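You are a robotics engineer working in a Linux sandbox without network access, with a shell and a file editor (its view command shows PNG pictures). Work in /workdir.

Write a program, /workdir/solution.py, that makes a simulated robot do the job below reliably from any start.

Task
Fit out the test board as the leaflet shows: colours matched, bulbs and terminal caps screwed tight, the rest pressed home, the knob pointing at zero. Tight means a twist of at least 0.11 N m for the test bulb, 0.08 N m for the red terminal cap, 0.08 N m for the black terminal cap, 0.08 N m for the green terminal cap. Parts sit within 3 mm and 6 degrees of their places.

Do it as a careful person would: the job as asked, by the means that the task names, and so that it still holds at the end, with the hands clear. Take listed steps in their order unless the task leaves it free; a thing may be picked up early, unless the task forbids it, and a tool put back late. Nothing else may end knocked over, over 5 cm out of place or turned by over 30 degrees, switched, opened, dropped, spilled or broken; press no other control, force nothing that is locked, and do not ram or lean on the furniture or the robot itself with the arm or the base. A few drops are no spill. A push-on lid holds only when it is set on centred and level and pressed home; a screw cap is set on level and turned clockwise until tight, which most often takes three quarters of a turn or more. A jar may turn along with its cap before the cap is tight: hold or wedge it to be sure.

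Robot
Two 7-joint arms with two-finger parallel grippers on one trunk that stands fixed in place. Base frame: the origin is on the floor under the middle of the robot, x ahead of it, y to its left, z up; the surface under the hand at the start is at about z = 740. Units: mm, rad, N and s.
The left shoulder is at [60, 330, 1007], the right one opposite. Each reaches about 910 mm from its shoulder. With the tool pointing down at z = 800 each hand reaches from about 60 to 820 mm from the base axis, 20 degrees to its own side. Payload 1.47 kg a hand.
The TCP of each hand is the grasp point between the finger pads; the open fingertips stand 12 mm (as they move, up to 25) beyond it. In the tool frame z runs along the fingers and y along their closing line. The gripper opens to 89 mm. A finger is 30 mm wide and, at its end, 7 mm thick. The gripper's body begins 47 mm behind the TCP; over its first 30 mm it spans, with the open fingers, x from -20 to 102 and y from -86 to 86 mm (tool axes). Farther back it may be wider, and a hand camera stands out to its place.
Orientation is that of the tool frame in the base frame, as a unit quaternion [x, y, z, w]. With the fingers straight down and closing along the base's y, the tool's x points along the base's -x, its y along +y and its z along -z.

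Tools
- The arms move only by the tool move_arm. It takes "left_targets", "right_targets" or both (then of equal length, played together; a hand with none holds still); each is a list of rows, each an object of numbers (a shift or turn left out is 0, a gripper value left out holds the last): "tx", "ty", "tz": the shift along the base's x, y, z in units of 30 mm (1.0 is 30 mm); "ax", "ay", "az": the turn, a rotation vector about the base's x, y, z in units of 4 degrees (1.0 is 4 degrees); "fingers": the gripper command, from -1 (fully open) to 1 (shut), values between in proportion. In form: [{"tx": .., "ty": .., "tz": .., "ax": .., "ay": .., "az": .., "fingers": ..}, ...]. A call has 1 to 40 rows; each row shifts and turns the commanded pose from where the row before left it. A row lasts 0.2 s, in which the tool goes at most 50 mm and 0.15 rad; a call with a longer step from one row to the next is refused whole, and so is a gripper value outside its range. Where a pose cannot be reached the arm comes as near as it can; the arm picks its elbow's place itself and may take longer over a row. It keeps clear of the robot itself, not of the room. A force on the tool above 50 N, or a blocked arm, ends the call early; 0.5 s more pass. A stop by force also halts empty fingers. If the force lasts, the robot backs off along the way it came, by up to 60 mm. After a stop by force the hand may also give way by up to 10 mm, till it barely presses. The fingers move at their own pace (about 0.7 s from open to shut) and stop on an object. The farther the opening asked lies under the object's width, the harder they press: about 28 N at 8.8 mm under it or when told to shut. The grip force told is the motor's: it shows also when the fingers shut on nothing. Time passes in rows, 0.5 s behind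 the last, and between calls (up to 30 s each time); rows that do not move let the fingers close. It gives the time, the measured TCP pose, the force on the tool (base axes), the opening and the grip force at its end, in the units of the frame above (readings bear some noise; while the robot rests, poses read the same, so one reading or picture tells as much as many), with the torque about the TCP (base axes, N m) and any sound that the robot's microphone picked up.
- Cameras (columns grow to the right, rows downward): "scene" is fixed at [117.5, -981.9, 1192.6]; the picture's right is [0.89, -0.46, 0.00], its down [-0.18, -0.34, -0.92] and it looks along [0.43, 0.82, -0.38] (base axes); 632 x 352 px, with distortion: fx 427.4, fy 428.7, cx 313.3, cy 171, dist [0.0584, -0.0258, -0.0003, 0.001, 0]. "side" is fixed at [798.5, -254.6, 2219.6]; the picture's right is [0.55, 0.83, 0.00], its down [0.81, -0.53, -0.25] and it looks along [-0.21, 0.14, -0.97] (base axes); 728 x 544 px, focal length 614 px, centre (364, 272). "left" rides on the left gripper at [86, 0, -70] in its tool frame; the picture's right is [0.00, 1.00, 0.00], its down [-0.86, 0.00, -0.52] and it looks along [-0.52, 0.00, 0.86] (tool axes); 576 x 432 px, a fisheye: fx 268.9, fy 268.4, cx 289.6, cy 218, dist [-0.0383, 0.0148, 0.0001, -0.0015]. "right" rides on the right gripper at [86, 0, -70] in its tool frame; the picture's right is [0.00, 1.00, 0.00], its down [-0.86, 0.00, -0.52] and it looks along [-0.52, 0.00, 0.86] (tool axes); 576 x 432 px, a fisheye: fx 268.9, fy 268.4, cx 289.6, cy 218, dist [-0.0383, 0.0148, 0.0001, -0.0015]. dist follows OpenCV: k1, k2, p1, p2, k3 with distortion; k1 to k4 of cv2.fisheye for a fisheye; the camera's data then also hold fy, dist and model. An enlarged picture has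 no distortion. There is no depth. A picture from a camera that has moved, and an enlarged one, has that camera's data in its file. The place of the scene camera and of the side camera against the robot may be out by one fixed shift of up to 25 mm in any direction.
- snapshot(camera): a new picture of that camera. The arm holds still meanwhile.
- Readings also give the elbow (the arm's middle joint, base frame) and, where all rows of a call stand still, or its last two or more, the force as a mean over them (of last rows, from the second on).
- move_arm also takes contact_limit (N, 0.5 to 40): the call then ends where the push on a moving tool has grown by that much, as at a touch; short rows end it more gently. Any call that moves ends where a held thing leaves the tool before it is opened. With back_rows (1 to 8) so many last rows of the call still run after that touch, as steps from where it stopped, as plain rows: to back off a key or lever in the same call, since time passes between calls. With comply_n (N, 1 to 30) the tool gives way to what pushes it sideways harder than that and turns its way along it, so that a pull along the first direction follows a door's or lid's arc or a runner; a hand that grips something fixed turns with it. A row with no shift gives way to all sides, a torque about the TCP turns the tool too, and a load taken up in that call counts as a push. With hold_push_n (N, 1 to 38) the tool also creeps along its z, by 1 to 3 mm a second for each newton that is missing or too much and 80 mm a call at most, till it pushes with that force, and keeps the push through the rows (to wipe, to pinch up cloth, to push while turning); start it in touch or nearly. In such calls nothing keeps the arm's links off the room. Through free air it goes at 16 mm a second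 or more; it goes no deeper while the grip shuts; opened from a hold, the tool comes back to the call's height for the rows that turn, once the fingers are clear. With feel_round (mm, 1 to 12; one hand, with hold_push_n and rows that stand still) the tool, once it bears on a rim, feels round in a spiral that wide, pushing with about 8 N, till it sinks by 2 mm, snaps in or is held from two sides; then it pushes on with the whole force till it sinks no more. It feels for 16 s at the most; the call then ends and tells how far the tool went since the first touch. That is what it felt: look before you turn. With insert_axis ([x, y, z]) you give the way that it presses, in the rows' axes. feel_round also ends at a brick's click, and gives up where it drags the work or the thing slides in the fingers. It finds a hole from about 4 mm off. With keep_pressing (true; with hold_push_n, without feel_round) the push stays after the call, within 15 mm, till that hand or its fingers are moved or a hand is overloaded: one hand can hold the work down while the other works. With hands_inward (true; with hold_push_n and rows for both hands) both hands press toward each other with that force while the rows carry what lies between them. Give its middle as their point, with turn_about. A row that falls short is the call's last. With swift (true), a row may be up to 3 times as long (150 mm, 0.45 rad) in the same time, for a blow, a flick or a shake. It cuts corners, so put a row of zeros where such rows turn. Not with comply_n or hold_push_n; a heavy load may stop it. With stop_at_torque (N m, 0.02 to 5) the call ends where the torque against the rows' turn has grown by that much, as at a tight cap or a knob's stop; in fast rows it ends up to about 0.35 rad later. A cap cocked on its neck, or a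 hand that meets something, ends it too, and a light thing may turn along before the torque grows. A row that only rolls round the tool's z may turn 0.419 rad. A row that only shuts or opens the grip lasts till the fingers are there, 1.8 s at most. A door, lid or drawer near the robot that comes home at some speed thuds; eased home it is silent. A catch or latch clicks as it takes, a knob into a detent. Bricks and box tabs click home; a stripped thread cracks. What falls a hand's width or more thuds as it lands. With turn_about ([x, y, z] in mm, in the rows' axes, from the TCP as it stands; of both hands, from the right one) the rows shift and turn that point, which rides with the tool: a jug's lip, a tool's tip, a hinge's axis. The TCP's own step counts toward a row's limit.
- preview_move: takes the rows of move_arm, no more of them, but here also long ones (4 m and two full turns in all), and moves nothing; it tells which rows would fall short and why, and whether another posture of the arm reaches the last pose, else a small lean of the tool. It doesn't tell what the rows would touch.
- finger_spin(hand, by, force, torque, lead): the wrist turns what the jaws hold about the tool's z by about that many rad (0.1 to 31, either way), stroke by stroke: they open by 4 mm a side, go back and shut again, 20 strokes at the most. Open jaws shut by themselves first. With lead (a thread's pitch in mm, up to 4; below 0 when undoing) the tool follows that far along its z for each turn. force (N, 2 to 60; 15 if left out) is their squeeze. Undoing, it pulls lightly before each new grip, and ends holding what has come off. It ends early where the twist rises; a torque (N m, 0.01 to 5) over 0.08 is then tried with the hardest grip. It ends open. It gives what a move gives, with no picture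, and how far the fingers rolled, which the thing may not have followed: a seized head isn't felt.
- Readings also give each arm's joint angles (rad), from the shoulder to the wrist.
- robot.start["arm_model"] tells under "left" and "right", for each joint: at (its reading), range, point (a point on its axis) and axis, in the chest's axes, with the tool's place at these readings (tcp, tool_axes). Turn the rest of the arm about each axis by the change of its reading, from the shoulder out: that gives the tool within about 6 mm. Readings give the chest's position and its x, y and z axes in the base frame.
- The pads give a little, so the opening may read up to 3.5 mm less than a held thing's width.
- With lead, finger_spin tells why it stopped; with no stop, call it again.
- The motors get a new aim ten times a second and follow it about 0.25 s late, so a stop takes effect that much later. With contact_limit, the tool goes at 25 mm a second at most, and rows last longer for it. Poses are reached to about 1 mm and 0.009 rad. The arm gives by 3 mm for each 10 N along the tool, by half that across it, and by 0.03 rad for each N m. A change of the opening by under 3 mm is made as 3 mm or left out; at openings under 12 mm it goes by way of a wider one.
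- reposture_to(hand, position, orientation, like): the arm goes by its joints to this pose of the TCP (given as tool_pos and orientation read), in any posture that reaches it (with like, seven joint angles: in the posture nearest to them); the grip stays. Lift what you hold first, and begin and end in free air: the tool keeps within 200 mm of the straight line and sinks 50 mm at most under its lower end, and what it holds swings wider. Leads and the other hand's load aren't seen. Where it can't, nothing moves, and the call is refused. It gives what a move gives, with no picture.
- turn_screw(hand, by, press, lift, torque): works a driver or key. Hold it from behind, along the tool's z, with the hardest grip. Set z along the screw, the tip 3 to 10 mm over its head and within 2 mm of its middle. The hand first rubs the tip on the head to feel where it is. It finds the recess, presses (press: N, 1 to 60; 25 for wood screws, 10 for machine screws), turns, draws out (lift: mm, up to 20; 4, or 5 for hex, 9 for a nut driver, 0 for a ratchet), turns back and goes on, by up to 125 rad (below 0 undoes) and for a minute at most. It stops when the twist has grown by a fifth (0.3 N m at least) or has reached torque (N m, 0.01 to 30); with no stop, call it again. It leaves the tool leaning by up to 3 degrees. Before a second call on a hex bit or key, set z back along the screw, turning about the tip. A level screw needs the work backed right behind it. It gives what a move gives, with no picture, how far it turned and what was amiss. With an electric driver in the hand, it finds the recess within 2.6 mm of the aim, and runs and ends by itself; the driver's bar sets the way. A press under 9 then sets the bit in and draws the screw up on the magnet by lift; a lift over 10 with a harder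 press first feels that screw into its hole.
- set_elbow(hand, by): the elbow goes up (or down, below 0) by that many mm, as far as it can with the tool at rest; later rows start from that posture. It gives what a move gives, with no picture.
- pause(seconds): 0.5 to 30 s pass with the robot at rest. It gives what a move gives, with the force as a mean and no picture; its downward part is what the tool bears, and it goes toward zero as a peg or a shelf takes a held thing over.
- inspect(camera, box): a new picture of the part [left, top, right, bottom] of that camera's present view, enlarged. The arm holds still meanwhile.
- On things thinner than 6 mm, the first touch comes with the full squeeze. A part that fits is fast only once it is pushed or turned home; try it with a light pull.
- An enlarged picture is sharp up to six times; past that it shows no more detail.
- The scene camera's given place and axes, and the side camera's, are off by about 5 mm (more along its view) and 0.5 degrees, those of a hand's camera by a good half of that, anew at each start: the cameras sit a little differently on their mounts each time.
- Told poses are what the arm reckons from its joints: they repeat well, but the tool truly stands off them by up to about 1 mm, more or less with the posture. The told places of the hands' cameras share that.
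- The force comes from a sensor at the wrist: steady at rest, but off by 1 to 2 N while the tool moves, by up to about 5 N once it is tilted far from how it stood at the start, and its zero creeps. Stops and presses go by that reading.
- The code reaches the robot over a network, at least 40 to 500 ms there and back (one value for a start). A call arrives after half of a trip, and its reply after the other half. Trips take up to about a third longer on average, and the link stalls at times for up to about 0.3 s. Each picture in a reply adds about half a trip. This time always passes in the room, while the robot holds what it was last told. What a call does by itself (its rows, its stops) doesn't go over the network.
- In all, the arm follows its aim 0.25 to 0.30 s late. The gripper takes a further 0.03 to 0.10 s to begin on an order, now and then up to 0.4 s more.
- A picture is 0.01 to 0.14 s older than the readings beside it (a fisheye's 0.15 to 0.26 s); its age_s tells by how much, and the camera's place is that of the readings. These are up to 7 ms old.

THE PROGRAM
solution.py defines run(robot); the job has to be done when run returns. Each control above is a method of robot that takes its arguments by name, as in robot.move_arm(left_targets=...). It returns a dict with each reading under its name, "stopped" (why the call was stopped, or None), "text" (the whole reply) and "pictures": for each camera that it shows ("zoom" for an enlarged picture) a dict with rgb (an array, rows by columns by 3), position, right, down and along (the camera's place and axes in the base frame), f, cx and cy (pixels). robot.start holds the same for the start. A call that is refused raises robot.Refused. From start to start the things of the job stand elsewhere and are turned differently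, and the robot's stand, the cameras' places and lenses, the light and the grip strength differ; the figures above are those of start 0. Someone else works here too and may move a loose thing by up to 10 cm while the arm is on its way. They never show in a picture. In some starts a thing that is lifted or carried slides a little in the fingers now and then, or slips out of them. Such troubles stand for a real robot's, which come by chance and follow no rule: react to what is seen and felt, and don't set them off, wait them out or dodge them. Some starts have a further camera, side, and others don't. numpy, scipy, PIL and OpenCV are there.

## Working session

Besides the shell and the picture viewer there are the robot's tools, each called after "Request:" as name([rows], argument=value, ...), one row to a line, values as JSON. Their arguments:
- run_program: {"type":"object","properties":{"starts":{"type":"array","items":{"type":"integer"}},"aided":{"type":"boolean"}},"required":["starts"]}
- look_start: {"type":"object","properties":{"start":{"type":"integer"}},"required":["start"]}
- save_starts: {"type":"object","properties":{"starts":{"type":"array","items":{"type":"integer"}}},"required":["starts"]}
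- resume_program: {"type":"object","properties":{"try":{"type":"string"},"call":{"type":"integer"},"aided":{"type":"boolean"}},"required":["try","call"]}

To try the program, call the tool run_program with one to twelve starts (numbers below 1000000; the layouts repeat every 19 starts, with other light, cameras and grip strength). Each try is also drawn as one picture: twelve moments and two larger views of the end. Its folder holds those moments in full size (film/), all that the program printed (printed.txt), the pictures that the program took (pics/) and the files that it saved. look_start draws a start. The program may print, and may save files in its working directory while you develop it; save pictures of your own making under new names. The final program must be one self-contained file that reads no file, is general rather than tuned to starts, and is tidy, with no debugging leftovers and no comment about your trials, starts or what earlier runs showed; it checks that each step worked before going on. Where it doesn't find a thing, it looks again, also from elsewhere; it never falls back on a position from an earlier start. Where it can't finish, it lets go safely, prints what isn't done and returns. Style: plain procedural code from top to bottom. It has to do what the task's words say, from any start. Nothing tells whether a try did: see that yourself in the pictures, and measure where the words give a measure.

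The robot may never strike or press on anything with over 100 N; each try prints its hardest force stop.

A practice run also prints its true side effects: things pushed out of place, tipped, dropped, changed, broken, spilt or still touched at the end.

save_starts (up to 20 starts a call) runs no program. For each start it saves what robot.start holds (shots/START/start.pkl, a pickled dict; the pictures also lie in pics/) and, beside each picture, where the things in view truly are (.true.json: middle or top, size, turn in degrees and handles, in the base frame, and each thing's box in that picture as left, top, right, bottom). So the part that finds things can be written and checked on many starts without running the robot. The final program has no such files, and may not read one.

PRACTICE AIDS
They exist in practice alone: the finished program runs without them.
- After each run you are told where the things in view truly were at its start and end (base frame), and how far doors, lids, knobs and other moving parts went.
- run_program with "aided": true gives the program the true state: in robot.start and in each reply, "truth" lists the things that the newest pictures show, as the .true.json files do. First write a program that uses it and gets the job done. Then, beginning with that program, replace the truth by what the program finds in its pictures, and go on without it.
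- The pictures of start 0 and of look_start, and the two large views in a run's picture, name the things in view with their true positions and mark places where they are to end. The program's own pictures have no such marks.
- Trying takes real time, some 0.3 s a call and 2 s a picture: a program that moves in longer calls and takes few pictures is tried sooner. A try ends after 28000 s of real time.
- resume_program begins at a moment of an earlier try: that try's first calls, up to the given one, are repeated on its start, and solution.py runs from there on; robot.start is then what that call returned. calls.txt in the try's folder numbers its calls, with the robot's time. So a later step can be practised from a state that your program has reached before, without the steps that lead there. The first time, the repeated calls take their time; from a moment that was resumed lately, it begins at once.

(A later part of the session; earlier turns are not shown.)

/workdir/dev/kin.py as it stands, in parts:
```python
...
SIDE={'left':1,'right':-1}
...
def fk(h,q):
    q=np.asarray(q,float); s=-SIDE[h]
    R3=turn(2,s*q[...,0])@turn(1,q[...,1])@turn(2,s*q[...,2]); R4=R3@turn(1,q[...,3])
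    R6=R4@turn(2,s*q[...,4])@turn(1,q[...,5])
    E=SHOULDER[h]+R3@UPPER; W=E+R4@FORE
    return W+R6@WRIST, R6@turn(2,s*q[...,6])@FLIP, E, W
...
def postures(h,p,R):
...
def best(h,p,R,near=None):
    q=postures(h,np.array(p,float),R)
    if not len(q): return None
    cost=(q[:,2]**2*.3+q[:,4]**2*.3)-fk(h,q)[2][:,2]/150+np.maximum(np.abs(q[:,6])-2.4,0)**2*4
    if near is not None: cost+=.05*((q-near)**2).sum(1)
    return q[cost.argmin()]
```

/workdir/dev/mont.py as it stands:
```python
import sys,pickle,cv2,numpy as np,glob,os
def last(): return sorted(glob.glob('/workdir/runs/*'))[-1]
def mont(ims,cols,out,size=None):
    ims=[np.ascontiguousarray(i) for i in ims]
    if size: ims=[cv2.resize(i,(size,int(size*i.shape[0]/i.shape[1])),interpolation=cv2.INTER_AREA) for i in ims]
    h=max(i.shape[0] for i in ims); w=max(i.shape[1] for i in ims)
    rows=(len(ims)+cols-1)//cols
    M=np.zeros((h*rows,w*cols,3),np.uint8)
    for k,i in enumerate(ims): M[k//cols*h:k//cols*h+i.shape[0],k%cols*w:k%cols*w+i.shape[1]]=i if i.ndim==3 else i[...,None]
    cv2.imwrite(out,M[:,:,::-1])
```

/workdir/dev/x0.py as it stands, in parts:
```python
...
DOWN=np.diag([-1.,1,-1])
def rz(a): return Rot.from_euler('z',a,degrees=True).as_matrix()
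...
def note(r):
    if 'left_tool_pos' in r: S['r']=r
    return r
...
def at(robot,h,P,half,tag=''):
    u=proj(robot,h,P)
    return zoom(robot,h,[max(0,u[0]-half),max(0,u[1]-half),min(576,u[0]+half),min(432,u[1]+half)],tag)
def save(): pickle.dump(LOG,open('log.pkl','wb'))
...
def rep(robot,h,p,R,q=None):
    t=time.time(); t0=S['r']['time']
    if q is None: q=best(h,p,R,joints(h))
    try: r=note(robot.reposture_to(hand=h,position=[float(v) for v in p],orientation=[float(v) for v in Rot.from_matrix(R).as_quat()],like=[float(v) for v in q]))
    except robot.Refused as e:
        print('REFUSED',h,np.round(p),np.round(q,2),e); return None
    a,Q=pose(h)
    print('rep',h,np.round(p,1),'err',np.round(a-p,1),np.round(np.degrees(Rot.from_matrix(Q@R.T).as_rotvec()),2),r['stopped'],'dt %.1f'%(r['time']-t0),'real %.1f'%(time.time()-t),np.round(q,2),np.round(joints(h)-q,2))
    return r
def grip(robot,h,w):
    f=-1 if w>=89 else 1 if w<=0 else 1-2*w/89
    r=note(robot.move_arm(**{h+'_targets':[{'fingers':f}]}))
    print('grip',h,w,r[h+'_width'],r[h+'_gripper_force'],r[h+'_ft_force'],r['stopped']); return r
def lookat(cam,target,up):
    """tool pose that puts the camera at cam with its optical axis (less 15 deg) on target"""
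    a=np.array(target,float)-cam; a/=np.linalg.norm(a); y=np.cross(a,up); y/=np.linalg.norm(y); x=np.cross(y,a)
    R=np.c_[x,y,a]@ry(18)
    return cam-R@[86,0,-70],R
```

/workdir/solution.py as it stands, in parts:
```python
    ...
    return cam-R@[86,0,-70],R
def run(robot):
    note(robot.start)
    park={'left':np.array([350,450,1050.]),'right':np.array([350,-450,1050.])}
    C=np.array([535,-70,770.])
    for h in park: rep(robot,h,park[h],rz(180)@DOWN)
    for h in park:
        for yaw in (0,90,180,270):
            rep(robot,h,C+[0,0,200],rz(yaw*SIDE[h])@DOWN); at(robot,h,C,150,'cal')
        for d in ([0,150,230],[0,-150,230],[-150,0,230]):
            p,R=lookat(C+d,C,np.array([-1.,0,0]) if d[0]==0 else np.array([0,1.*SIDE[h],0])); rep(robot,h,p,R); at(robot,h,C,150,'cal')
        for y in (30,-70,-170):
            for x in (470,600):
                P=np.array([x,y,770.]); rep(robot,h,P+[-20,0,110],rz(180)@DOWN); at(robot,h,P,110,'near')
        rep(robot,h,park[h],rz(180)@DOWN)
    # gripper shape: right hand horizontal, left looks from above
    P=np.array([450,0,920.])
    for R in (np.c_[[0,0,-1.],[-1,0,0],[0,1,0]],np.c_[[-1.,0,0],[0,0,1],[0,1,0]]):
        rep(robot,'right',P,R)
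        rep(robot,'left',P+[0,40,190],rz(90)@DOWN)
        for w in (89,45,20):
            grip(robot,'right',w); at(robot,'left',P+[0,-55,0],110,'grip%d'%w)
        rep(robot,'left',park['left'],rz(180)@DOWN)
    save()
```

Request:
run_program(starts=[0,1,22])

```text
start 0: the program crashed; ended at 30 s after 12 calls; force stops 0; side effects: none; picture: runs/006_start0/film.png
truly, at the start (base frame, mm): test bulb middle [682.0, 314.0, 759.0], turned 134.0 degrees; test bulb middle [727.0, 92.0, 759.0], turned 22.0 degrees; fuse carrier middle [353.0, -230.0, 752.0], turned 28.0 degrees; fuse carrier middle [809.0, -402.0, 752.0], turned -63.0 degrees; black capacitor middle [352.0, 219.0, 752.0], turned 66.0 degrees; shorting link middle [377.0, -90.0, 746.0], turned 131.0 degrees; yellow capacitor middle [750.0, 236.0, 753.0], turned -98.0 degrees; shorting link middle [383.0, 406.0, 746.0], turned 158.0 degrees; blue capacitor middle [312.0, 41.0, 755.0], turned 123.0 degrees; shorting link middle [584.0, 431.0, 746.0], turned 65.0 degrees; red capacitor middle [533.0, 172.0, 756.0], turned 55.0 degrees; shorting link middle [512.0, 399.0, 746.0], turned 169.0 degrees; regulator knob middle [403.0, -356.0, 749.0], turned -16.0 degrees; orange lens middle [678.0, -295.0, 748.0], turned -98.0 degrees; green lens middle [505.0, -600.0, 748.0], turned -159.0 degrees; red terminal cap middle [533.0, -312.0, 749.0], turned 167.0 degrees
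truly, at the end (base frame, mm): test bulb middle [682.0, 314.0, 759.0], turned 134.0 degrees; test bulb middle [727.0, 92.0, 759.0], turned 22.0 degrees; fuse carrier middle [353.0, -230.0, 752.0], turned 28.0 degrees; fuse carrier middle [809.0, -402.0, 752.0], turned -63.0 degrees; black capacitor middle [352.0, 219.0, 752.0], turned 66.0 degrees; shorting link middle [377.0, -90.0, 746.0], turned 131.0 degrees; yellow capacitor middle [750.0, 236.0, 753.0], turned -98.0 degrees; shorting link middle [383.0, 406.0, 746.0], turned 158.0 degrees; blue capacitor middle [312.0, 41.0, 755.0], turned 123.0 degrees; shorting link middle [584.0, 431.0, 746.0], turned 65.0 degrees; red capacitor middle [533.0, 172.0, 756.0], turned 55.0 degrees; shorting link middle [512.0, 399.0, 746.0], turned 169.0 degrees; regulator knob middle [403.0, -356.0, 749.0], turned -16.0 degrees; orange lens middle [678.0, -295.0, 748.0], turned -98.0 degrees; green lens middle [505.0, -600.0, 748.0], turned -159.0 degrees; red terminal cap middle [533.0, -312.0, 749.0], turned 167.0 degrees
rep left [ 350.  450. 1050.] err [ 0.3  0.  -0.4] [-0.   -0.11  0.  ] None dt 3.4 real 1.7 [-0.36 -0.57 -0.02  2.32 -0.01  1.39 -0.38] [ 0.02 -0.   -0.02  0.   -0.01 -0.    0.01]
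rep right [ 350. -450. 1050.] err [ 0.2 -0.3  0. ] [-0.11  0.23 -0.11] None dt 3.6 real 1.9 [-0.23 -0.57 -0.13  2.32 -0.07  1.39 -0.32] [ 0.  0. -0. -0. -0.  0.  0.]
rep left [535. -70. 970.] err [-0.4 -0.9  0. ] [-0.11 -0.11 -0.11] None dt 3.5 real 2.2 [ 0.6   0.54  0.14  1.3  -0.07  1.31 -2.4 ] [-0.01  0.    0.02  0.   -0.01 -0.    0.  ]
zoom cal (576, 576, 3) 325.5 286.8 430.2 real 1.2
rep left [535. -70. 970.] err [ 0.   0.5 -0.2] [ 0.16 -0.    0.16] None dt 3.7 real 1.6 [ 0.72  0.53 -0.03  1.3   0.02  1.3  -0.88] [ 0.02  0.   -0.03 -0.    0.01  0.   -0.01]
zoom cal (576, 576, 3) 324.1 289.4 432.2 real 1.7
rep left [535. -70. 970.] err [-0.2  0.3 -0.1] [0.   0.11 0.  ] None dt 3.9 real 1.6 [ 0.75  0.53 -0.07  1.3   0.04  1.3   0.68] [ 0.01  0.   -0.01 -0.    0.01  0.   -0.01]
zoom cal (576, 576, 3) 324.1 289.4 432.2 real 1.2
rep left [535. -70. 970.] err [-0.5  0.6 -0.1] [0.   0.16 0.  ] None dt 3.8 real 1.6 [ 0.73  0.53 -0.04  1.3   0.02  1.3   2.26] [ 0.02 -0.   -0.02  0.    0.01  0.   -0.01]
zoom cal (576, 576, 3) 325.5 286.8 430.2 real 1.4
rep left [595.2  29.1 922. ] err [-0.3 -0.3 -0.5] [ 0.05 -0.01 -0.05] None dt 7.6 real 3.5 [-0.38  0.94  1.07  1.38 -0.14  1.24 -2.72] [-0.    0.01  0.01 -0.   -0.01  0.    0.01]
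zoom cal (576, 576, 3) 327.9 289.4 426.3 real 1.4
Traceback (most recent call last):
  File "solution.py", line 113, in run
    p,R=lookat(C+d,C,np.array([-1.,0,0]) if d[0]==0 else np.array([0,1.*SIDE[h],0])); rep(robot,h,p,R); at(robot,h,C,150,'cal')
                                                                                      ~~~^^^^^^^^^^^^^
  File "solution.py", line 89, in rep
    try: r=note(robot.reposture_to(hand=h,position=[float(v) for v in p],orientation=[float(v) for v in Rot.from_matrix(R).as_quat()],like=[float(v) for v in q]))
                                                                                                                                                              ^
TypeError: 'NoneType' object is not iterable

start 1: the program crashed; ended at 30 s after 12 calls; force stops 0; side effects: none; picture: runs/006_start1/film.png
truly, at the start (base frame, mm): test bulb middle [853.0, 258.0, 759.0], turned 64.0 degrees; test bulb middle [779.0, 150.0, 759.0], turned -40.0 degrees; fuse carrier middle [553.0, -390.0, 752.0], turned 111.0 degrees; fuse carrier middle [467.0, -291.0, 752.0], turned -52.0 degrees; black capacitor middle [699.0, 126.0, 752.0], turned -105.0 degrees; shorting link middle [447.0, 69.0, 746.0], turned -75.0 degrees; yellow capacitor middle [601.0, 135.0, 753.0], turned 96.0 degrees; shorting link middle [778.0, 391.0, 746.0], turned 28.0 degrees; blue capacitor middle [813.0, 38.0, 755.0], turned 149.0 degrees; shorting link middle [564.0, 402.0, 746.0], turned -123.0 degrees; red capacitor middle [441.0, 185.0, 756.0], turned -59.0 degrees; shorting link middle [543.0, 107.0, 746.0], turned -98.0 degrees; regulator knob middle [512.0, -465.0, 749.0], turned -40.0 degrees; orange lens middle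 [597.0, -490.0, 748.0], turned -23.0 degrees; green lens middle [622.0, -579.0, 748.0], turned 117.0 degrees; red terminal cap middle [586.0, -308.0, 749.0], turned -104.0 degrees
truly, at the end (base frame, mm): test bulb middle [853.0, 258.0, 759.0], turned 64.0 degrees; test bulb middle [779.0, 150.0, 759.0], turned -40.0 degrees; fuse carrier middle [553.0, -390.0, 752.0], turned 111.0 degrees; fuse carrier middle [467.0, -291.0, 752.0], turned -52.0 degrees; black capacitor middle [699.0, 126.0, 752.0], turned -105.0 degrees; shorting link middle [447.0, 69.0, 746.0], turned -75.0 degrees; yellow capacitor middle [601.0, 135.0, 753.0], turned 96.0 degrees; shorting link middle [778.0, 391.0, 746.0], turned 28.0 degrees; blue capacitor middle [813.0, 38.0, 755.0], turned 149.0 degrees; shorting link middle [564.0, 402.0, 746.0], turned -123.0 degrees; red capacitor middle [441.0, 185.0, 756.0], turned -59.0 degrees; shorting link middle [543.0, 107.0, 746.0], turned -98.0 degrees; regulator knob middle [512.0, -465.0, 749.0], turned -40.0 degrees; orange lens middle [597.0, -490.0, 748.0], turned -23.0 degrees; green lens middle [622.0, -579.0, 748.0], turned 117.0 degrees; red terminal cap middle [586.0, -308.0, 749.0], turned -104.0 degrees
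rep left [ 350.  450. 1050.] err [-0.1  0.1  0. ] [0.23 0.11 0.11] None dt 3.3 real 1.7 [-0.36 -0.57 -0.02  2.32 -0.01  1.39 -0.38] [ 0.03 -0.   -0.02  0.   -0.02 -0.    0.02]
rep right [ 350. -450. 1050.] err [0.4 0.  0.1] [-0.11  0.    0.23] None dt 3.9 real 2.0 [-0.23 -0.57 -0.13  2.32 -0.07  1.39 -0.32] [ 0.01  0.   -0.01  0.   -0.   -0.    0.  ]
rep left [535. -70. 970.] err [-0.5 -1.   0.7] [-0.11  0.   -0.11] None dt 3.4 real 2.2 [ 0.6   0.54  0.14  1.3  -0.07  1.31 -2.4 ] [-0.02  0.    0.03  0.   -0.01  0.    0.01]
zoom cal (576, 576, 3) 325.5 286.8 430.2 real 1.2
rep left [535. -70. 970.] err [ 0.  -0.1  0.2] [ 0.    0.16 -0.16] None dt 3.7 real 1.7 [ 0.72  0.53 -0.03  1.3   0.02  1.3  -0.88] [ 0.01  0.   -0.02 -0.    0.01  0.   -0.01]
zoom cal (576, 576, 3) 325.4 289.4 430.2 real 1.3
rep left [535. -70. 970.] err [0.  0.1 0. ] [-0.34  0.    0.23] None dt 3.7 real 1.7 [ 0.75  0.53 -0.07  1.3   0.04  1.3   0.68] [ 0.02 -0.   -0.03  0.    0.02 -0.   -0.01]
zoom cal (576, 576, 3) 325.4 292.2 430.7 real 1.2
rep left [535. -70. 970.] err [0.2 0.2 0. ] [-0.   -0.16  0.16] None dt 3.6 real 1.7 [ 0.73  0.53 -0.04  1.3   0.02  1.3   2.26] [ 0.02 -0.   -0.02  0.    0.01 -0.   -0.01]
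zoom cal (576, 576, 3) 325.4 292.2 430.7 real 1.5
rep left [595.2  29.1 922. ] err [0.2 0.4 0.1] [0.19 0.04 0.15] None dt 7.6 real 3.5 [-0.38  0.94  1.07  1.38 -0.14  1.24 -2.72] [-0.    0.    0.01 -0.   -0.01  0.    0.01]
zoom cal (576, 576, 3) 326.7 292.2 428.8 real 1.3
Traceback (most recent call last):
  File "solution.py", line 113, in run
    p,R=lookat(C+d,C,np.array([-1.,0,0]) if d[0]==0 else np.array([0,1.*SIDE[h],0])); rep(robot,h,p,R); at(robot,h,C,150,'cal')
                                                                                      ~~~^^^^^^^^^^^^^
  File "solution.py", line 89, in rep
    try: r=note(robot.reposture_to(hand=h,position=[float(v) for v in p],orientation=[float(v) for v in Rot.from_matrix(R).as_quat()],like=[float(v) for v in q]))
                                                                                                                                                              ^
TypeError: 'NoneType' object is not iterable

start 22: the program crashed; ended at 24 s after 12 calls; force stops 0; side effects: none; picture: runs/006_start22/film.png
truly, at the start (base frame, mm): test bulb middle [729.0, 316.0, 759.0], turned -168.0 degrees; test bulb middle [610.0, 185.0, 782.0], turned -90.0 degrees; fuse carrier middle [427.0, -464.0, 752.0], turned 122.0 degrees; fuse carrier middle [593.0, -575.0, 752.0], turned -87.0 degrees; black capacitor middle [461.0, 410.0, 752.0], turned 97.0 degrees; shorting link middle [746.0, 179.0, 746.0], turned 119.0 degrees; yellow capacitor middle [327.0, 50.0, 753.0], turned 143.0 degrees; shorting link middle [579.0, 339.0, 746.0], turned 112.0 degrees; blue capacitor middle [463.0, 107.0, 755.0], turned -89.0 degrees; shorting link middle [371.0, 385.0, 746.0], turned -159.0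 degrees; red capacitor middle [321.0, 257.0, 756.0], turned 27.0 degrees; shorting link middle [334.0, 146.0, 746.0], turned -152.0 degrees; regulator knob middle [504.0, -447.0, 749.0], turned -100.0 degrees; orange lens middle [380.0, -372.0, 748.0], turned -155.0 degrees; green lens middle [376.0, -334.0, 748.0], turned 146.0 degrees; red terminal cap middle [347.0, -285.0, 749.0], turned 33.0 degrees
truly, at the end (base frame, mm): test bulb middle [729.0, 316.0, 759.0], turned -168.0 degrees; test bulb middle [610.0, 185.0, 782.0], turned -90.0 degrees; fuse carrier middle [427.0, -464.0, 752.0], turned 122.0 degrees; fuse carrier middle [593.0, -575.0, 752.0], turned -87.0 degrees; black capacitor middle [461.0, 410.0, 752.0], turned 97.0 degrees; shorting link middle [746.0, 179.0, 746.0], turned 119.0 degrees; yellow capacitor middle [327.0, 50.0, 753.0], turned 143.0 degrees; shorting link middle [579.0, 339.0, 746.0], turned 112.0 degrees; blue capacitor middle [463.0, 107.0, 755.0], turned -89.0 degrees; shorting link middle [371.0, 385.0, 746.0], turned -159.0 degrees; red capacitor middle [321.0, 257.0, 756.0], turned 27.0 degrees; shorting link middle [334.0, 146.0, 746.0], turned -152.0 degrees; regulator knob middle [504.0, -447.0, 749.0], turned -100.0 degrees; orange lens middle [380.0, -372.0, 748.0], turned -155.0 degrees; green lens middle [376.0, -334.0, 748.0], turned 146.0 degrees; red terminal cap middle [347.0, -285.0, 749.0], turned 33.0 degrees
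rep left [ 350.  450. 1050.] err [0.  0.4 0.2] [-0.11  0.23  0.11] None dt 3.5 real 1.8 [-0.36 -0.57 -0.02  2.32 -0.01  1.39 -0.38] [ 0.02  0.   -0.02 -0.   -0.01  0.    0.01]
rep right [ 350. -450. 1050.] err [-0.1 -0.4  0.1] [ 0.23 -0.34  0.  ] None dt 3.2 real 1.8 [-0.23 -0.57 -0.13  2.32 -0.07  1.39 -0.32] [ 0.01 -0.   -0.01  0.   -0.   -0.    0.  ]
rep left [535. -70. 970.] err [-0.6 -0.6  0.3] [0. 0. 0.] None dt 3.2 real 2.1 [ 0.6   0.54  0.14  1.3  -0.07  1.31 -2.4 ] [-0.01  0.    0.02 -0.   -0.01  0.    0.01]
zoom cal (576, 576, 3) 325.5 286.8 430.2 real 1.0
rep left [535. -70. 970.] err [ 0.1  0.2 -0.4] [-0.08  0.08 -0.08] None dt 2.6 real 1.4 [ 0.72  0.53 -0.03  1.3   0.02  1.3  -0.88] [ 0.02  0.   -0.02  0.    0.01  0.   -0.01]
zoom cal (576, 576, 3) 325.4 289.4 430.2 real 1.3
rep left [535. -70. 970.] err [-0.3  0.4 -0.5] [-0.11  0.   -0.11] None dt 2.7 real 1.4 [ 0.75  0.53 -0.07  1.3   0.04  1.3   0.68] [-0.   -0.    0.    0.01 -0.   -0.01 -0.  ]
zoom cal (576, 576, 3) 325.4 289.4 430.2 real 0.9
rep left [535. -70. 970.] err [ 0.  -0.5  0.2] [-0.08 -0.08 -0.16] None dt 2.6 real 1.4 [ 0.73  0.53 -0.04  1.3   0.02  1.3   2.26] [ 0.    0.   -0.    0.    0.   -0.   -0.01]
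zoom cal (576, 576, 3) 324.1 289.4 432.2 real 1.2
rep left [595.2  29.1 922. ] err [-0.7 -0.5  0.5] [ 0.16 -0.02 -0.07] None dt 6.5 real 3.3 [-0.38  0.94  1.07  1.38 -0.14  1.24 -2.72] [ 0. -0. -0.  0. -0. -0.  0.]
zoom cal (576, 576, 3) 327.9 289.4 426.3 real 2.5
Traceback (most recent call last):
  File "solution.py", line 113, in run
    p,R=lookat(C+d,C,np.array([-1.,0,0]) if d[0]==0 else np.array([0,1.*SIDE[h],0])); rep(robot,h,p,R); at(robot,h,C,150,'cal')
                                                                                      ~~~^^^^^^^^^^^^^
  File "solution.py", line 89, in rep
    try: r=note(robot.reposture_to(hand=h,position=[float(v) for v in p],orientation=[float(v) for v in Rot.from_matrix(R).as_quat()],like=[float(v) for v in q]))
                                                                                                                                                              ^
TypeError: 'NoneType' object is not iterable
```

```bash
cd /workdir; ls runs; grep -v zoom runs/*6_start0/printed.txt | cut -c1-220
```

```text
002_start1
003_start0
004_start0
005_start0
006_start0
006_start1
006_start22
rep left [ 350.  450. 1050.] err [ 0.3  0.  -0.4] [-0.   -0.11  0.  ] None dt 3.4 real 1.7 [-0.36 -0.57 -0.02  2.32 -0.01  1.39 -0.38] [ 0.02 -0.   -0.02  0.   -0.01 -0.    0.01]
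rep right [ 350. -450. 1050.] err [ 0.2 -0.3  0. ] [-0.11  0.23 -0.11] None dt 3.6 real 1.9 [-0.23 -0.57 -0.13  2.32 -0.07  1.39 -0.32] [ 0.  0. -0. -0. -0.  0.  0.]
rep left [535. -70. 970.] err [-0.4 -0.9  0. ] [-0.11 -0.11 -0.11] None dt 3.5 real 2.2 [ 0.6   0.54  0.14  1.3  -0.07  1.31 -2.4 ] [-0.01  0.    0.02  0.   -0.01 -0.    0.  ]
rep left [535. -70. 970.] err [ 0.   0.5 -0.2] [ 0.16 -0.    0.16] None dt 3.7 real 1.6 [ 0.72  0.53 -0.03  1.3   0.02  1.3  -0.88] [ 0.02  0.   -0.03 -0.    0.01  0.   -0.01]
rep left [535. -70. 970.] err [-0.2  0.3 -0.1] [0.   0.11 0.  ] None dt 3.9 real 1.6 [ 0.75  0.53 -0.07  1.3   0.04  1.3   0.68] [ 0.01  0.   -0.01 -0.    0.01  0.   -0.01]
rep left [535. -70. 970.] err [-0.5  0.6 -0.1] [0.   0.16 0.  ] None dt 3.8 real 1.6 [ 0.73  0.53 -0.04  1.3   0.02  1.3   2.26] [ 0.02 -0.   -0.02  0.    0.01  0.   -0.01]
rep left [595.2  29.1 922. ] err [-0.3 -0.3 -0.5] [ 0.05 -0.01 -0.05] None dt 7.6 real 3.5 [-0.38  0.94  1.07  1.38 -0.14  1.24 -2.72] [-0.    0.01  0.01 -0.   -0.01  0.    0.01]
Traceback (most recent call last):
  File "solution.py", line 113, in run
    p,R=lookat(C+d,C,np.array([-1.,0,0]) if d[0]==0 else np.array([0,1.*SIDE[h],0])); rep(robot,h,p,R); at(robot,h,C,150,'cal')
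                                                                                      ~~~^^^^^^^^^^^^^
  File "solution.py", line 89, in rep
    try: r=note(robot.reposture_to(hand=h,position=[float(v) for v in p],orientation=[float(v) for v in Rot.from_matrix(R).as_quat()],like=[float(v) for v in q]))
                                                                                                                                                              ^
TypeError: 'NoneType' object is not iterable
```

```bash
cd /workdir && python3 - <<'E'
s=open('dev/x0.py').read()
s=s.replace("    try: r=note(robot.reposture_to","    if q is None:\n        print('NO IK',h,np.round(p)); return None\n    try: r=note(robot.reposture_to")
s+='''
def run(robot):
    import traceback
    note(robot.start)
    try: main(robot)
    except Exception: print(traceback.format_exc())
    save()
'''
open('dev/x0.py','w').write(s)
E
cat dev/kin.py dev/x0.py > solution.py; cat >> solution.py <<'E'
def main(robot):
    park={'left':np.array([350,450,1050.]),'right':np.array([350,-450,1050.])}
    C=np.array([535,-70,770.])
    for h in park: rep(robot,h,park[h],rz(180)@DOWN)
    for h in park:
        for yaw in (0,90,180,270):
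            rep(robot,h,C+[0,0,200],rz(yaw*SIDE[h])@DOWN); at(robot,h,C,150,'cal')
        for d,up in (([0,220*SIDE[h],200],[0,0,1]),([-220,0,200],[0,0,1]),([0,-90*SIDE[h],240],[0,-SIDE[h],0])):
            p,R=lookat(C+d,C,np.array(up,float))
            if rep(robot,h,p,R): at(robot,h,C,150,'cal')
        for y in (30,-70,-170):
            for x in (470,600):
                P=np.array([x,y,770.]); rep(robot,h,P+[-20,0,110],rz(180)@DOWN); at(robot,h,P,110,'near')
        rep(robot,h,park[h],rz(180)@DOWN)
    P=np.array([450,0,920.])
    for R in (np.c_[[0,0,1.],[1,0,0],[0,1,0]],np.c_[[-1.,0,0],[0,0,1],[0,1,0]]):
        if not rep(robot,'right',P,R): continue
        rep(robot,'left',P+[0,40,190],rz(90)@DOWN)
        for w in (89,45,20):
            grip(robot,'right',w); at(robot,'left',P+[0,-55,0],110,'grip%d'%w)
        rep(robot,'left',park['left'],rz(180)@DOWN)
E
```

```text
(no output)
```

Request:
run_program(starts=[0])

```text
start 0: the program ran to its end; ended at 140 s after 72 calls; force stops 6, the hardest at 102 N; side effects: none; picture: runs/007_start0/film.png
truly, at the start (base frame, mm): test bulb middle [682.0, 314.0, 759.0], turned 134.0 degrees; test bulb middle [727.0, 92.0, 759.0], turned 22.0 degrees; fuse carrier middle [353.0, -230.0, 752.0], turned 28.0 degrees; fuse carrier middle [809.0, -402.0, 752.0], turned -63.0 degrees; black capacitor middle [352.0, 219.0, 752.0], turned 66.0 degrees; shorting link middle [377.0, -90.0, 746.0], turned 131.0 degrees; yellow capacitor middle [750.0, 236.0, 753.0], turned -98.0 degrees; shorting link middle [383.0, 406.0, 746.0], turned 158.0 degrees; blue capacitor middle [312.0, 41.0, 755.0], turned 123.0 degrees; shorting link middle [584.0, 431.0, 746.0], turned 65.0 degrees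; red capacitor middle [533.0, 172.0, 756.0], turned 55.0 degrees; shorting link middle [512.0, 399.0, 746.0], turned 169.0 degrees; regulator knob middle [403.0, -356.0, 749.0], turned -16.0 degrees; orange lens middle [678.0, -295.0, 748.0], turned -98.0 degrees; green lens middle [505.0, -600.0, 748.0], turned -159.0 degrees; red terminal cap middle [533.0, -312.0, 749.0], turned 167.0 degrees
truly, at the end (base frame, mm): test bulb middle [682.0, 314.0, 759.0], turned 134.0 degrees; test bulb middle [727.0, 92.0, 759.0], turned 22.0 degrees; fuse carrier middle [353.0, -230.0, 752.0], turned 28.0 degrees; fuse carrier middle [809.0, -402.0, 752.0], turned -63.0 degrees; black capacitor middle [352.0, 219.0, 752.0], turned 66.0 degrees; shorting link middle [377.0, -90.0, 746.0], turned 131.0 degrees; yellow capacitor middle [750.0, 236.0, 753.0], turned -98.0 degrees; shorting link middle [383.0, 406.0, 746.0], turned 158.0 degrees; blue capacitor middle [312.0, 41.0, 755.0], turned 123.0 degrees; shorting link middle [584.0, 431.0, 746.0], turned 65.0 degrees; red capacitor middle [533.0, 172.0, 756.0], turned 55.0 degrees; shorting link middle [512.0, 399.0, 746.0], turned 169.0 degrees; regulator knob middle [403.0, -356.0, 749.0], turned -16.0 degrees; orange lens middle [678.0, -295.0, 748.0], turned -98.0 degrees; green lens middle [505.0, -600.0, 748.0], turned -159.0 degrees; red terminal cap middle [533.0, -312.0, 749.0], turned 167.0 degrees
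ed (right hand): the force on the tool passed its limit at 66 N (the readings are from after the stop); the commanded pose is now the measured one dt 2.4 real 1.2 [ 0.65 -0.04 -0.26  2.35 -0.01  0.83  0.4 ] [ 0.28  0.23  0.06  0.19  1.14 -0.93 -0.62]
zoom near (576, 576, 3) 218.3 107.8 107.8 real 1.0
rep right [ 580. -170.  880.] err [-119.1   72.9  -73.2] [ 14.68 -20.12  -9.94] stopped (right hand): the force on the tool passed its limit at 67 N (the readings are from after the stop); the commanded pose is now the measured one dt 2.2 real 1.1 [ 0.42  0.34 -0.14  1.87  0.06  0.94  0.26] [ 0.6  -0.16 -0.2   0.68  0.85 -0.95 -0.29]
zoom near (576, 576, 3) 273.9 -11.4 587.1 real 1.0
rep right [ 350. -450. 1050.] err [-0.6  0.   0. ] [0.   0.   0.11] None dt 3.7 real 1.7 [-0.27 -0.57 -0.09  2.32 -0.05  1.39 -0.34] [ 0. -0. -0.  0. -0. -0. -0.]
rep right [450.   0. 920.] err [-0.5  0.  -0.4] [-0.23  0.    0.  ] None dt 4.0 real 2.2 [ 0.32  0.35 -0.1   2.35  1.79  1.5  -2.7 ] [-0.03 -0.    0.04 -0.   -0.01 -0.02 -0.  ]
rep left [ 450.   40. 1110.] err [-0.3 -2.1  0.3] [-0.16  0.    0.  ] None dt 2.2 real 1.1 [ 0.28  0.04  0.37  1.58 -0.01  1.52 -0.92] [ 0.04  0.   -0.04 -0.    0.    0.    0.  ]
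grip right 89 88.7 0.0 [-0.3, 0.3, -0.3] None
zoom grip89 (576, 576, 3) 476.9 289.6 612.6 real 1.1
grip right 45 45.2 0.0 [-0.4, 0.4, -0.4] None
zoom grip45 (576, 576, 3) 476.9 286.5 612.5 real 1.0
grip right 20 20.4 0.0 [-0.4, 0.4, -0.3] None
zoom grip20 (576, 576, 3) 476.9 286.5 612.5 real 1.0
rep left [ 350.  450. 1050.] err [0.1 0.3 0.1] [-0.23 -0.23  0.11] None dt 3.0 real 1.3 [-0.36 -0.57 -0.02  2.32 -0.01  1.39 -0.38] [ 0.02 -0.   -0.02  0.   -0.   -0.    0.01]
rep right [450.   0. 920.] err [-0.4  0.   0.3] [0.08 0.   0.  ] None dt 6.5 real 3.1 [0.09 0.35 0.14 2.34 1.75 1.43 2.  ] [ 0.02 -0.   -0.02  0.    0.    0.01 -0.  ]
rep left [ 450.   40. 1110.] err [0.7 0.9 0.4] [-0.08 -0.08  0.16] None dt 2.8 real 1.6 [ 0.28  0.04  0.37  1.58 -0.01  1.52 -0.92] [-0.07 -0.    0.07  0.   -0.   -0.   -0.  ]
grip right 89 88.7 0.1 [-0.4, 0.4, -0.5] None
zoom grip89 (576, 576, 3) 476.9 286.5 613.5 real 0.9
grip right 45 45.2 0.1 [-0.3, 0.3, -0.4] None
zoom grip45 (576, 576, 3) 476.9 286.5 613.5 real 1.1
grip right 20 20.4 0.0 [-0.5, 0.1, -0.4] None
zoom grip20 (576, 576, 3) 476.9 286.5 613.5 real 0.9
rep left [ 350.  450. 1050.] err [ 0.9 -0.2  0. ] [ 0.    0.11 -0.11] None dt 3.8 real 1.5 [-0.41 -0.57  0.01  2.32  0.01  1.39 -0.4 ] [ 0.02  0.   -0.02 -0.   -0.01 -0.    0.01]
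```

```bash
cd /workdir; grep -v -e zoom -e '^rep' $(ls -d runs/* | tail -1)/printed.txt | cut -c1-220; python3 -c "
import sys; sys.path.insert(0,'dev')
from mont import *
L=pickle.load(open(last()+'/log.pkl','rb'))
mont([l['pic']['rgb'] for l in L if 'grip' in l['tag']],3,'pics/a.png',480)
mont([l['pic']['rgb'] for l in L if 'grip' not in l['tag']][:13],5,'pics/b.png',300)
"
```

```text
NO IK left [ 580. -170.  880.]
REFUSED right [535. -69. 944.] [ 0.63  0.28 -0.12  1.76 -0.01  1.13 -1.06] it found no way there; nothing moved
grip right 89 88.7 0.0 [-0.3, 0.3, -0.3] None
grip right 45 45.2 0.0 [-0.4, 0.4, -0.4] None
grip right 20 20.4 0.0 [-0.4, 0.4, -0.3] None
grip right 89 88.7 0.1 [-0.4, 0.4, -0.5] None
grip right 45 45.2 0.1 [-0.3, 0.3, -0.4] None
grip right 20 20.4 0.0 [-0.5, 0.1, -0.4] None
```

View /workdir/pics/a.png

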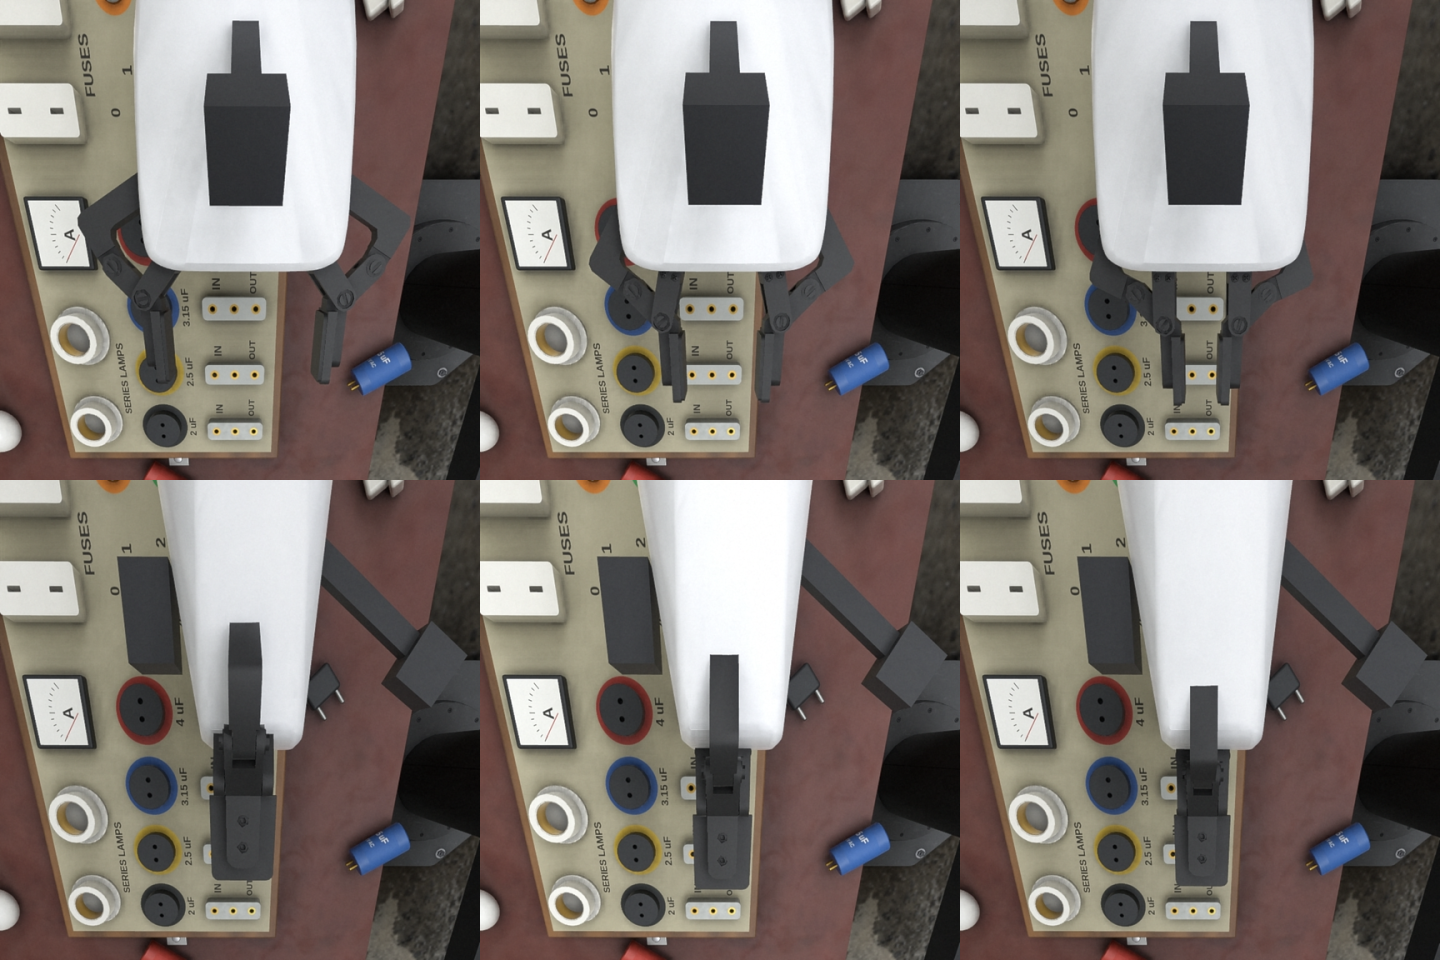

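View /workdir/pics/b.png

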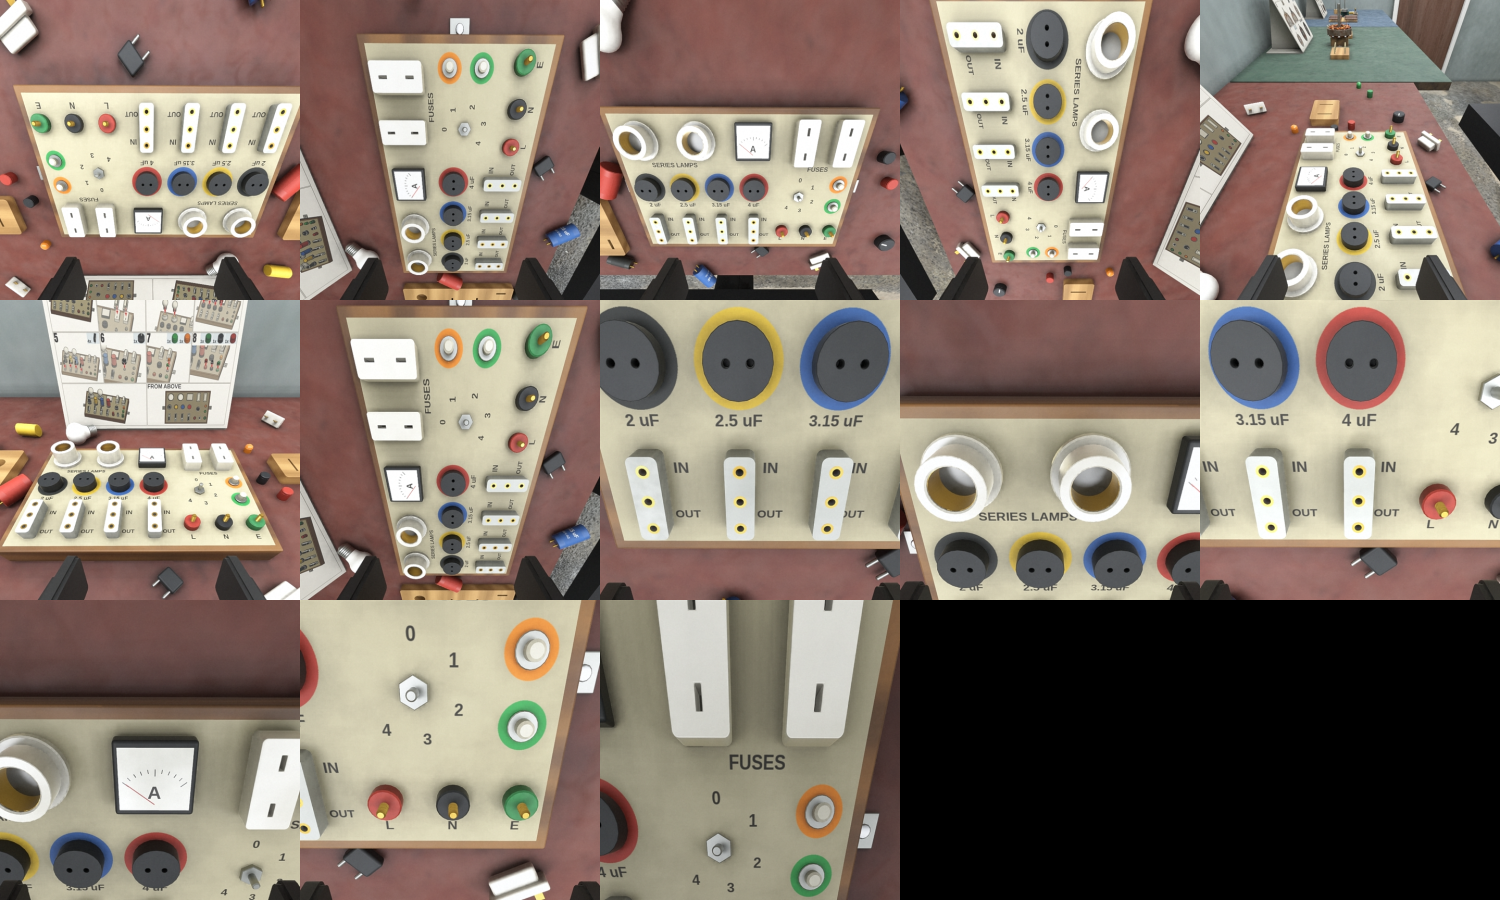

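```bash
cd /workdir; grep '^rep right\|REFUSED' runs/007_start0/printed.txt | sed 's/stopped (right hand): the force on the tool passed its limit at//; s/(the readings are from after the stop); the commanded pose is now the measured one//' | cut -c1-230 | sed -n 5,13p
```

```text
rep right [535. -70. 970.] err [ 0.1  0.  -0.2] [ 0.24 -0.08 -0.  ] None dt 3.8 real 1.6 [ 0.56  0.24 -0.07  1.73  0.02  1.17  2.06] [ 0.06 -0.   -0.06  0.01  0.02 -0.01 -0.01]
rep right [ 535.  -261.5  862.8] err [0.  0.  0.4] [ 0.15  0.06 -0.25] None dt 7.1 real 3.3 [-0.56  0.49  0.3   2.03  0.99  1.31 -2.46] [ 0.02 -0.   -0.02  0.    0.01  0.01 -0.  ]
rep right [343.5 -70.  862.8] err [ 0.  -0.6  0.3] [0.13 0.13 0.22] None dt 5.1 real 2.3 [ 1.29  0.51  0.17  2.65  1.43 -1.23  0.  ] [-0.02 -0.    0.01  0.01 -0.01 -0.    0.  ]
REFUSED right [535. -69. 944.] [ 0.63  0.28 -0.12  1.76 -0.01  1.13 -1.06] it found no way there; nothing moved
rep right [450.  30. 880.] err [   3.  -117.9  -67.7] [  9.54 -32.46  -7.1 ]  102 N  dt 3.7 real 1.3 [ 0.84  0.29 -0.1   1.93  0.04  0.92  0.72] [-0.06 -0.04  0.21  0.6   1.23 -1.32 -1.05]
rep right [580.  30. 880.] err [-125.2 -117.8  -70. ] [  9.42 -31.05  -8.61]  59 N  dt 2.3 real 1.2 [ 0.66  0.63 -0.07  1.4   0.05  1.1   0.58] [ 0.16 -0.37  0.14  1.07  1.34 -1.47 -1.  ]
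rep right [450. -70. 880.] err [  6.3 -21.5 -71.4] [ 10.92 -28.57  -9.41]  65 N  dt 2.3 real 1.1 [ 0.66  0.11 -0.08  2.18  0.01  0.86  0.58] [ 0.17  0.14  0.1   0.29  1.42 -1.14 -1.06]
rep right [580. -70. 880.] err [-121.6  -29.7  -76.3] [ 11.14 -27.27 -10.56]  84 N  dt 2.4 real 1.1 [ 0.57  0.46 -0.13  1.69  0.07  1.    0.42] [ 0.27 -0.21  0.1   0.77  1.4  -1.24 -0.93]
rep right [ 450. -170.  880.] err [  9.  70. -75.] [ 14.25 -23.05 -10.31]  66 N  dt 2.4 real 1.2 [ 0.65 -0.04 -0.26  2.35 -0.01  0.83  0.4 ] [ 0.28  0.23  0.06  0.19  1.14 -0.93 -0.62]
```

```bash
cd /workdir
cat > dev/cam0.py <<'E'
import numpy as np, cv2, pickle
from scipy.spatial.transform import Rotation as Rot
def cam(l,corr=np.zeros(6)):
    pic=l['pic']; h=l['hand']; R=Rot.from_quat(l['read'][h+'_orientation']).as_matrix()
    A=np.array([pic['right'],pic['down'],pic['along']]); U,_,V=np.linalg.svd(A); A=U@V
    return np.array(pic['position'])+R@corr[:3], A@Rot.from_rotvec(R@corr[3:]).as_matrix().T, pic
def project(c,P):
    v=(np.asarray(P,float)-c[0])@c[1].T; p=c[2]
    return p['f']*v[...,:2]/v[...,2:]+[p['cx'],p['cy']]
def onplane(c,u,z):
    p=c[2]; u=np.asarray(u,float); d=np.concatenate([(u-[p['cx'],p['cy']])/p['f'],np.ones(u.shape[:-1]+(1,))],-1)@c[1]
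    return c[0]+d*((z-c[0][2])/d[...,2:])
def ortho(c,C,hx,hy,res,U=(0,-1,0),V=(-1,0,0)):
    a=np.arange(-hx,hx+res/2,res); b=np.arange(-hy,hy+res/2,res)
    P=np.array(C,float)+a[None,:,None]*np.array(U,float)+b[:,None,None]*np.array(V,float)
    u=project(c,P).astype(np.float32)
    return cv2.remap(c[2]['rgb'],u[...,0],u[...,1],cv2.INTER_LINEAR)
E
python3 - <<'E'
import sys; sys.path.insert(0,'dev')
from cam0 import *; from mont import *
L=pickle.load(open('runs/007_start0/log.pkl','rb'))
ims=[ortho(cam(L[i]),[535,-70,780],200,125,.5) for i in (0,2,4,5)]
for im in ims:
    for k in range(0,801,100): cv2.line(im,(k,0),(k,12),(255,255,0))
    for k in range(50,501,100): cv2.line(im,(0,k),(12,k),(255,255,0))
mont(ims,2,'pics/a.png')
E
```

```text
(no output)
```

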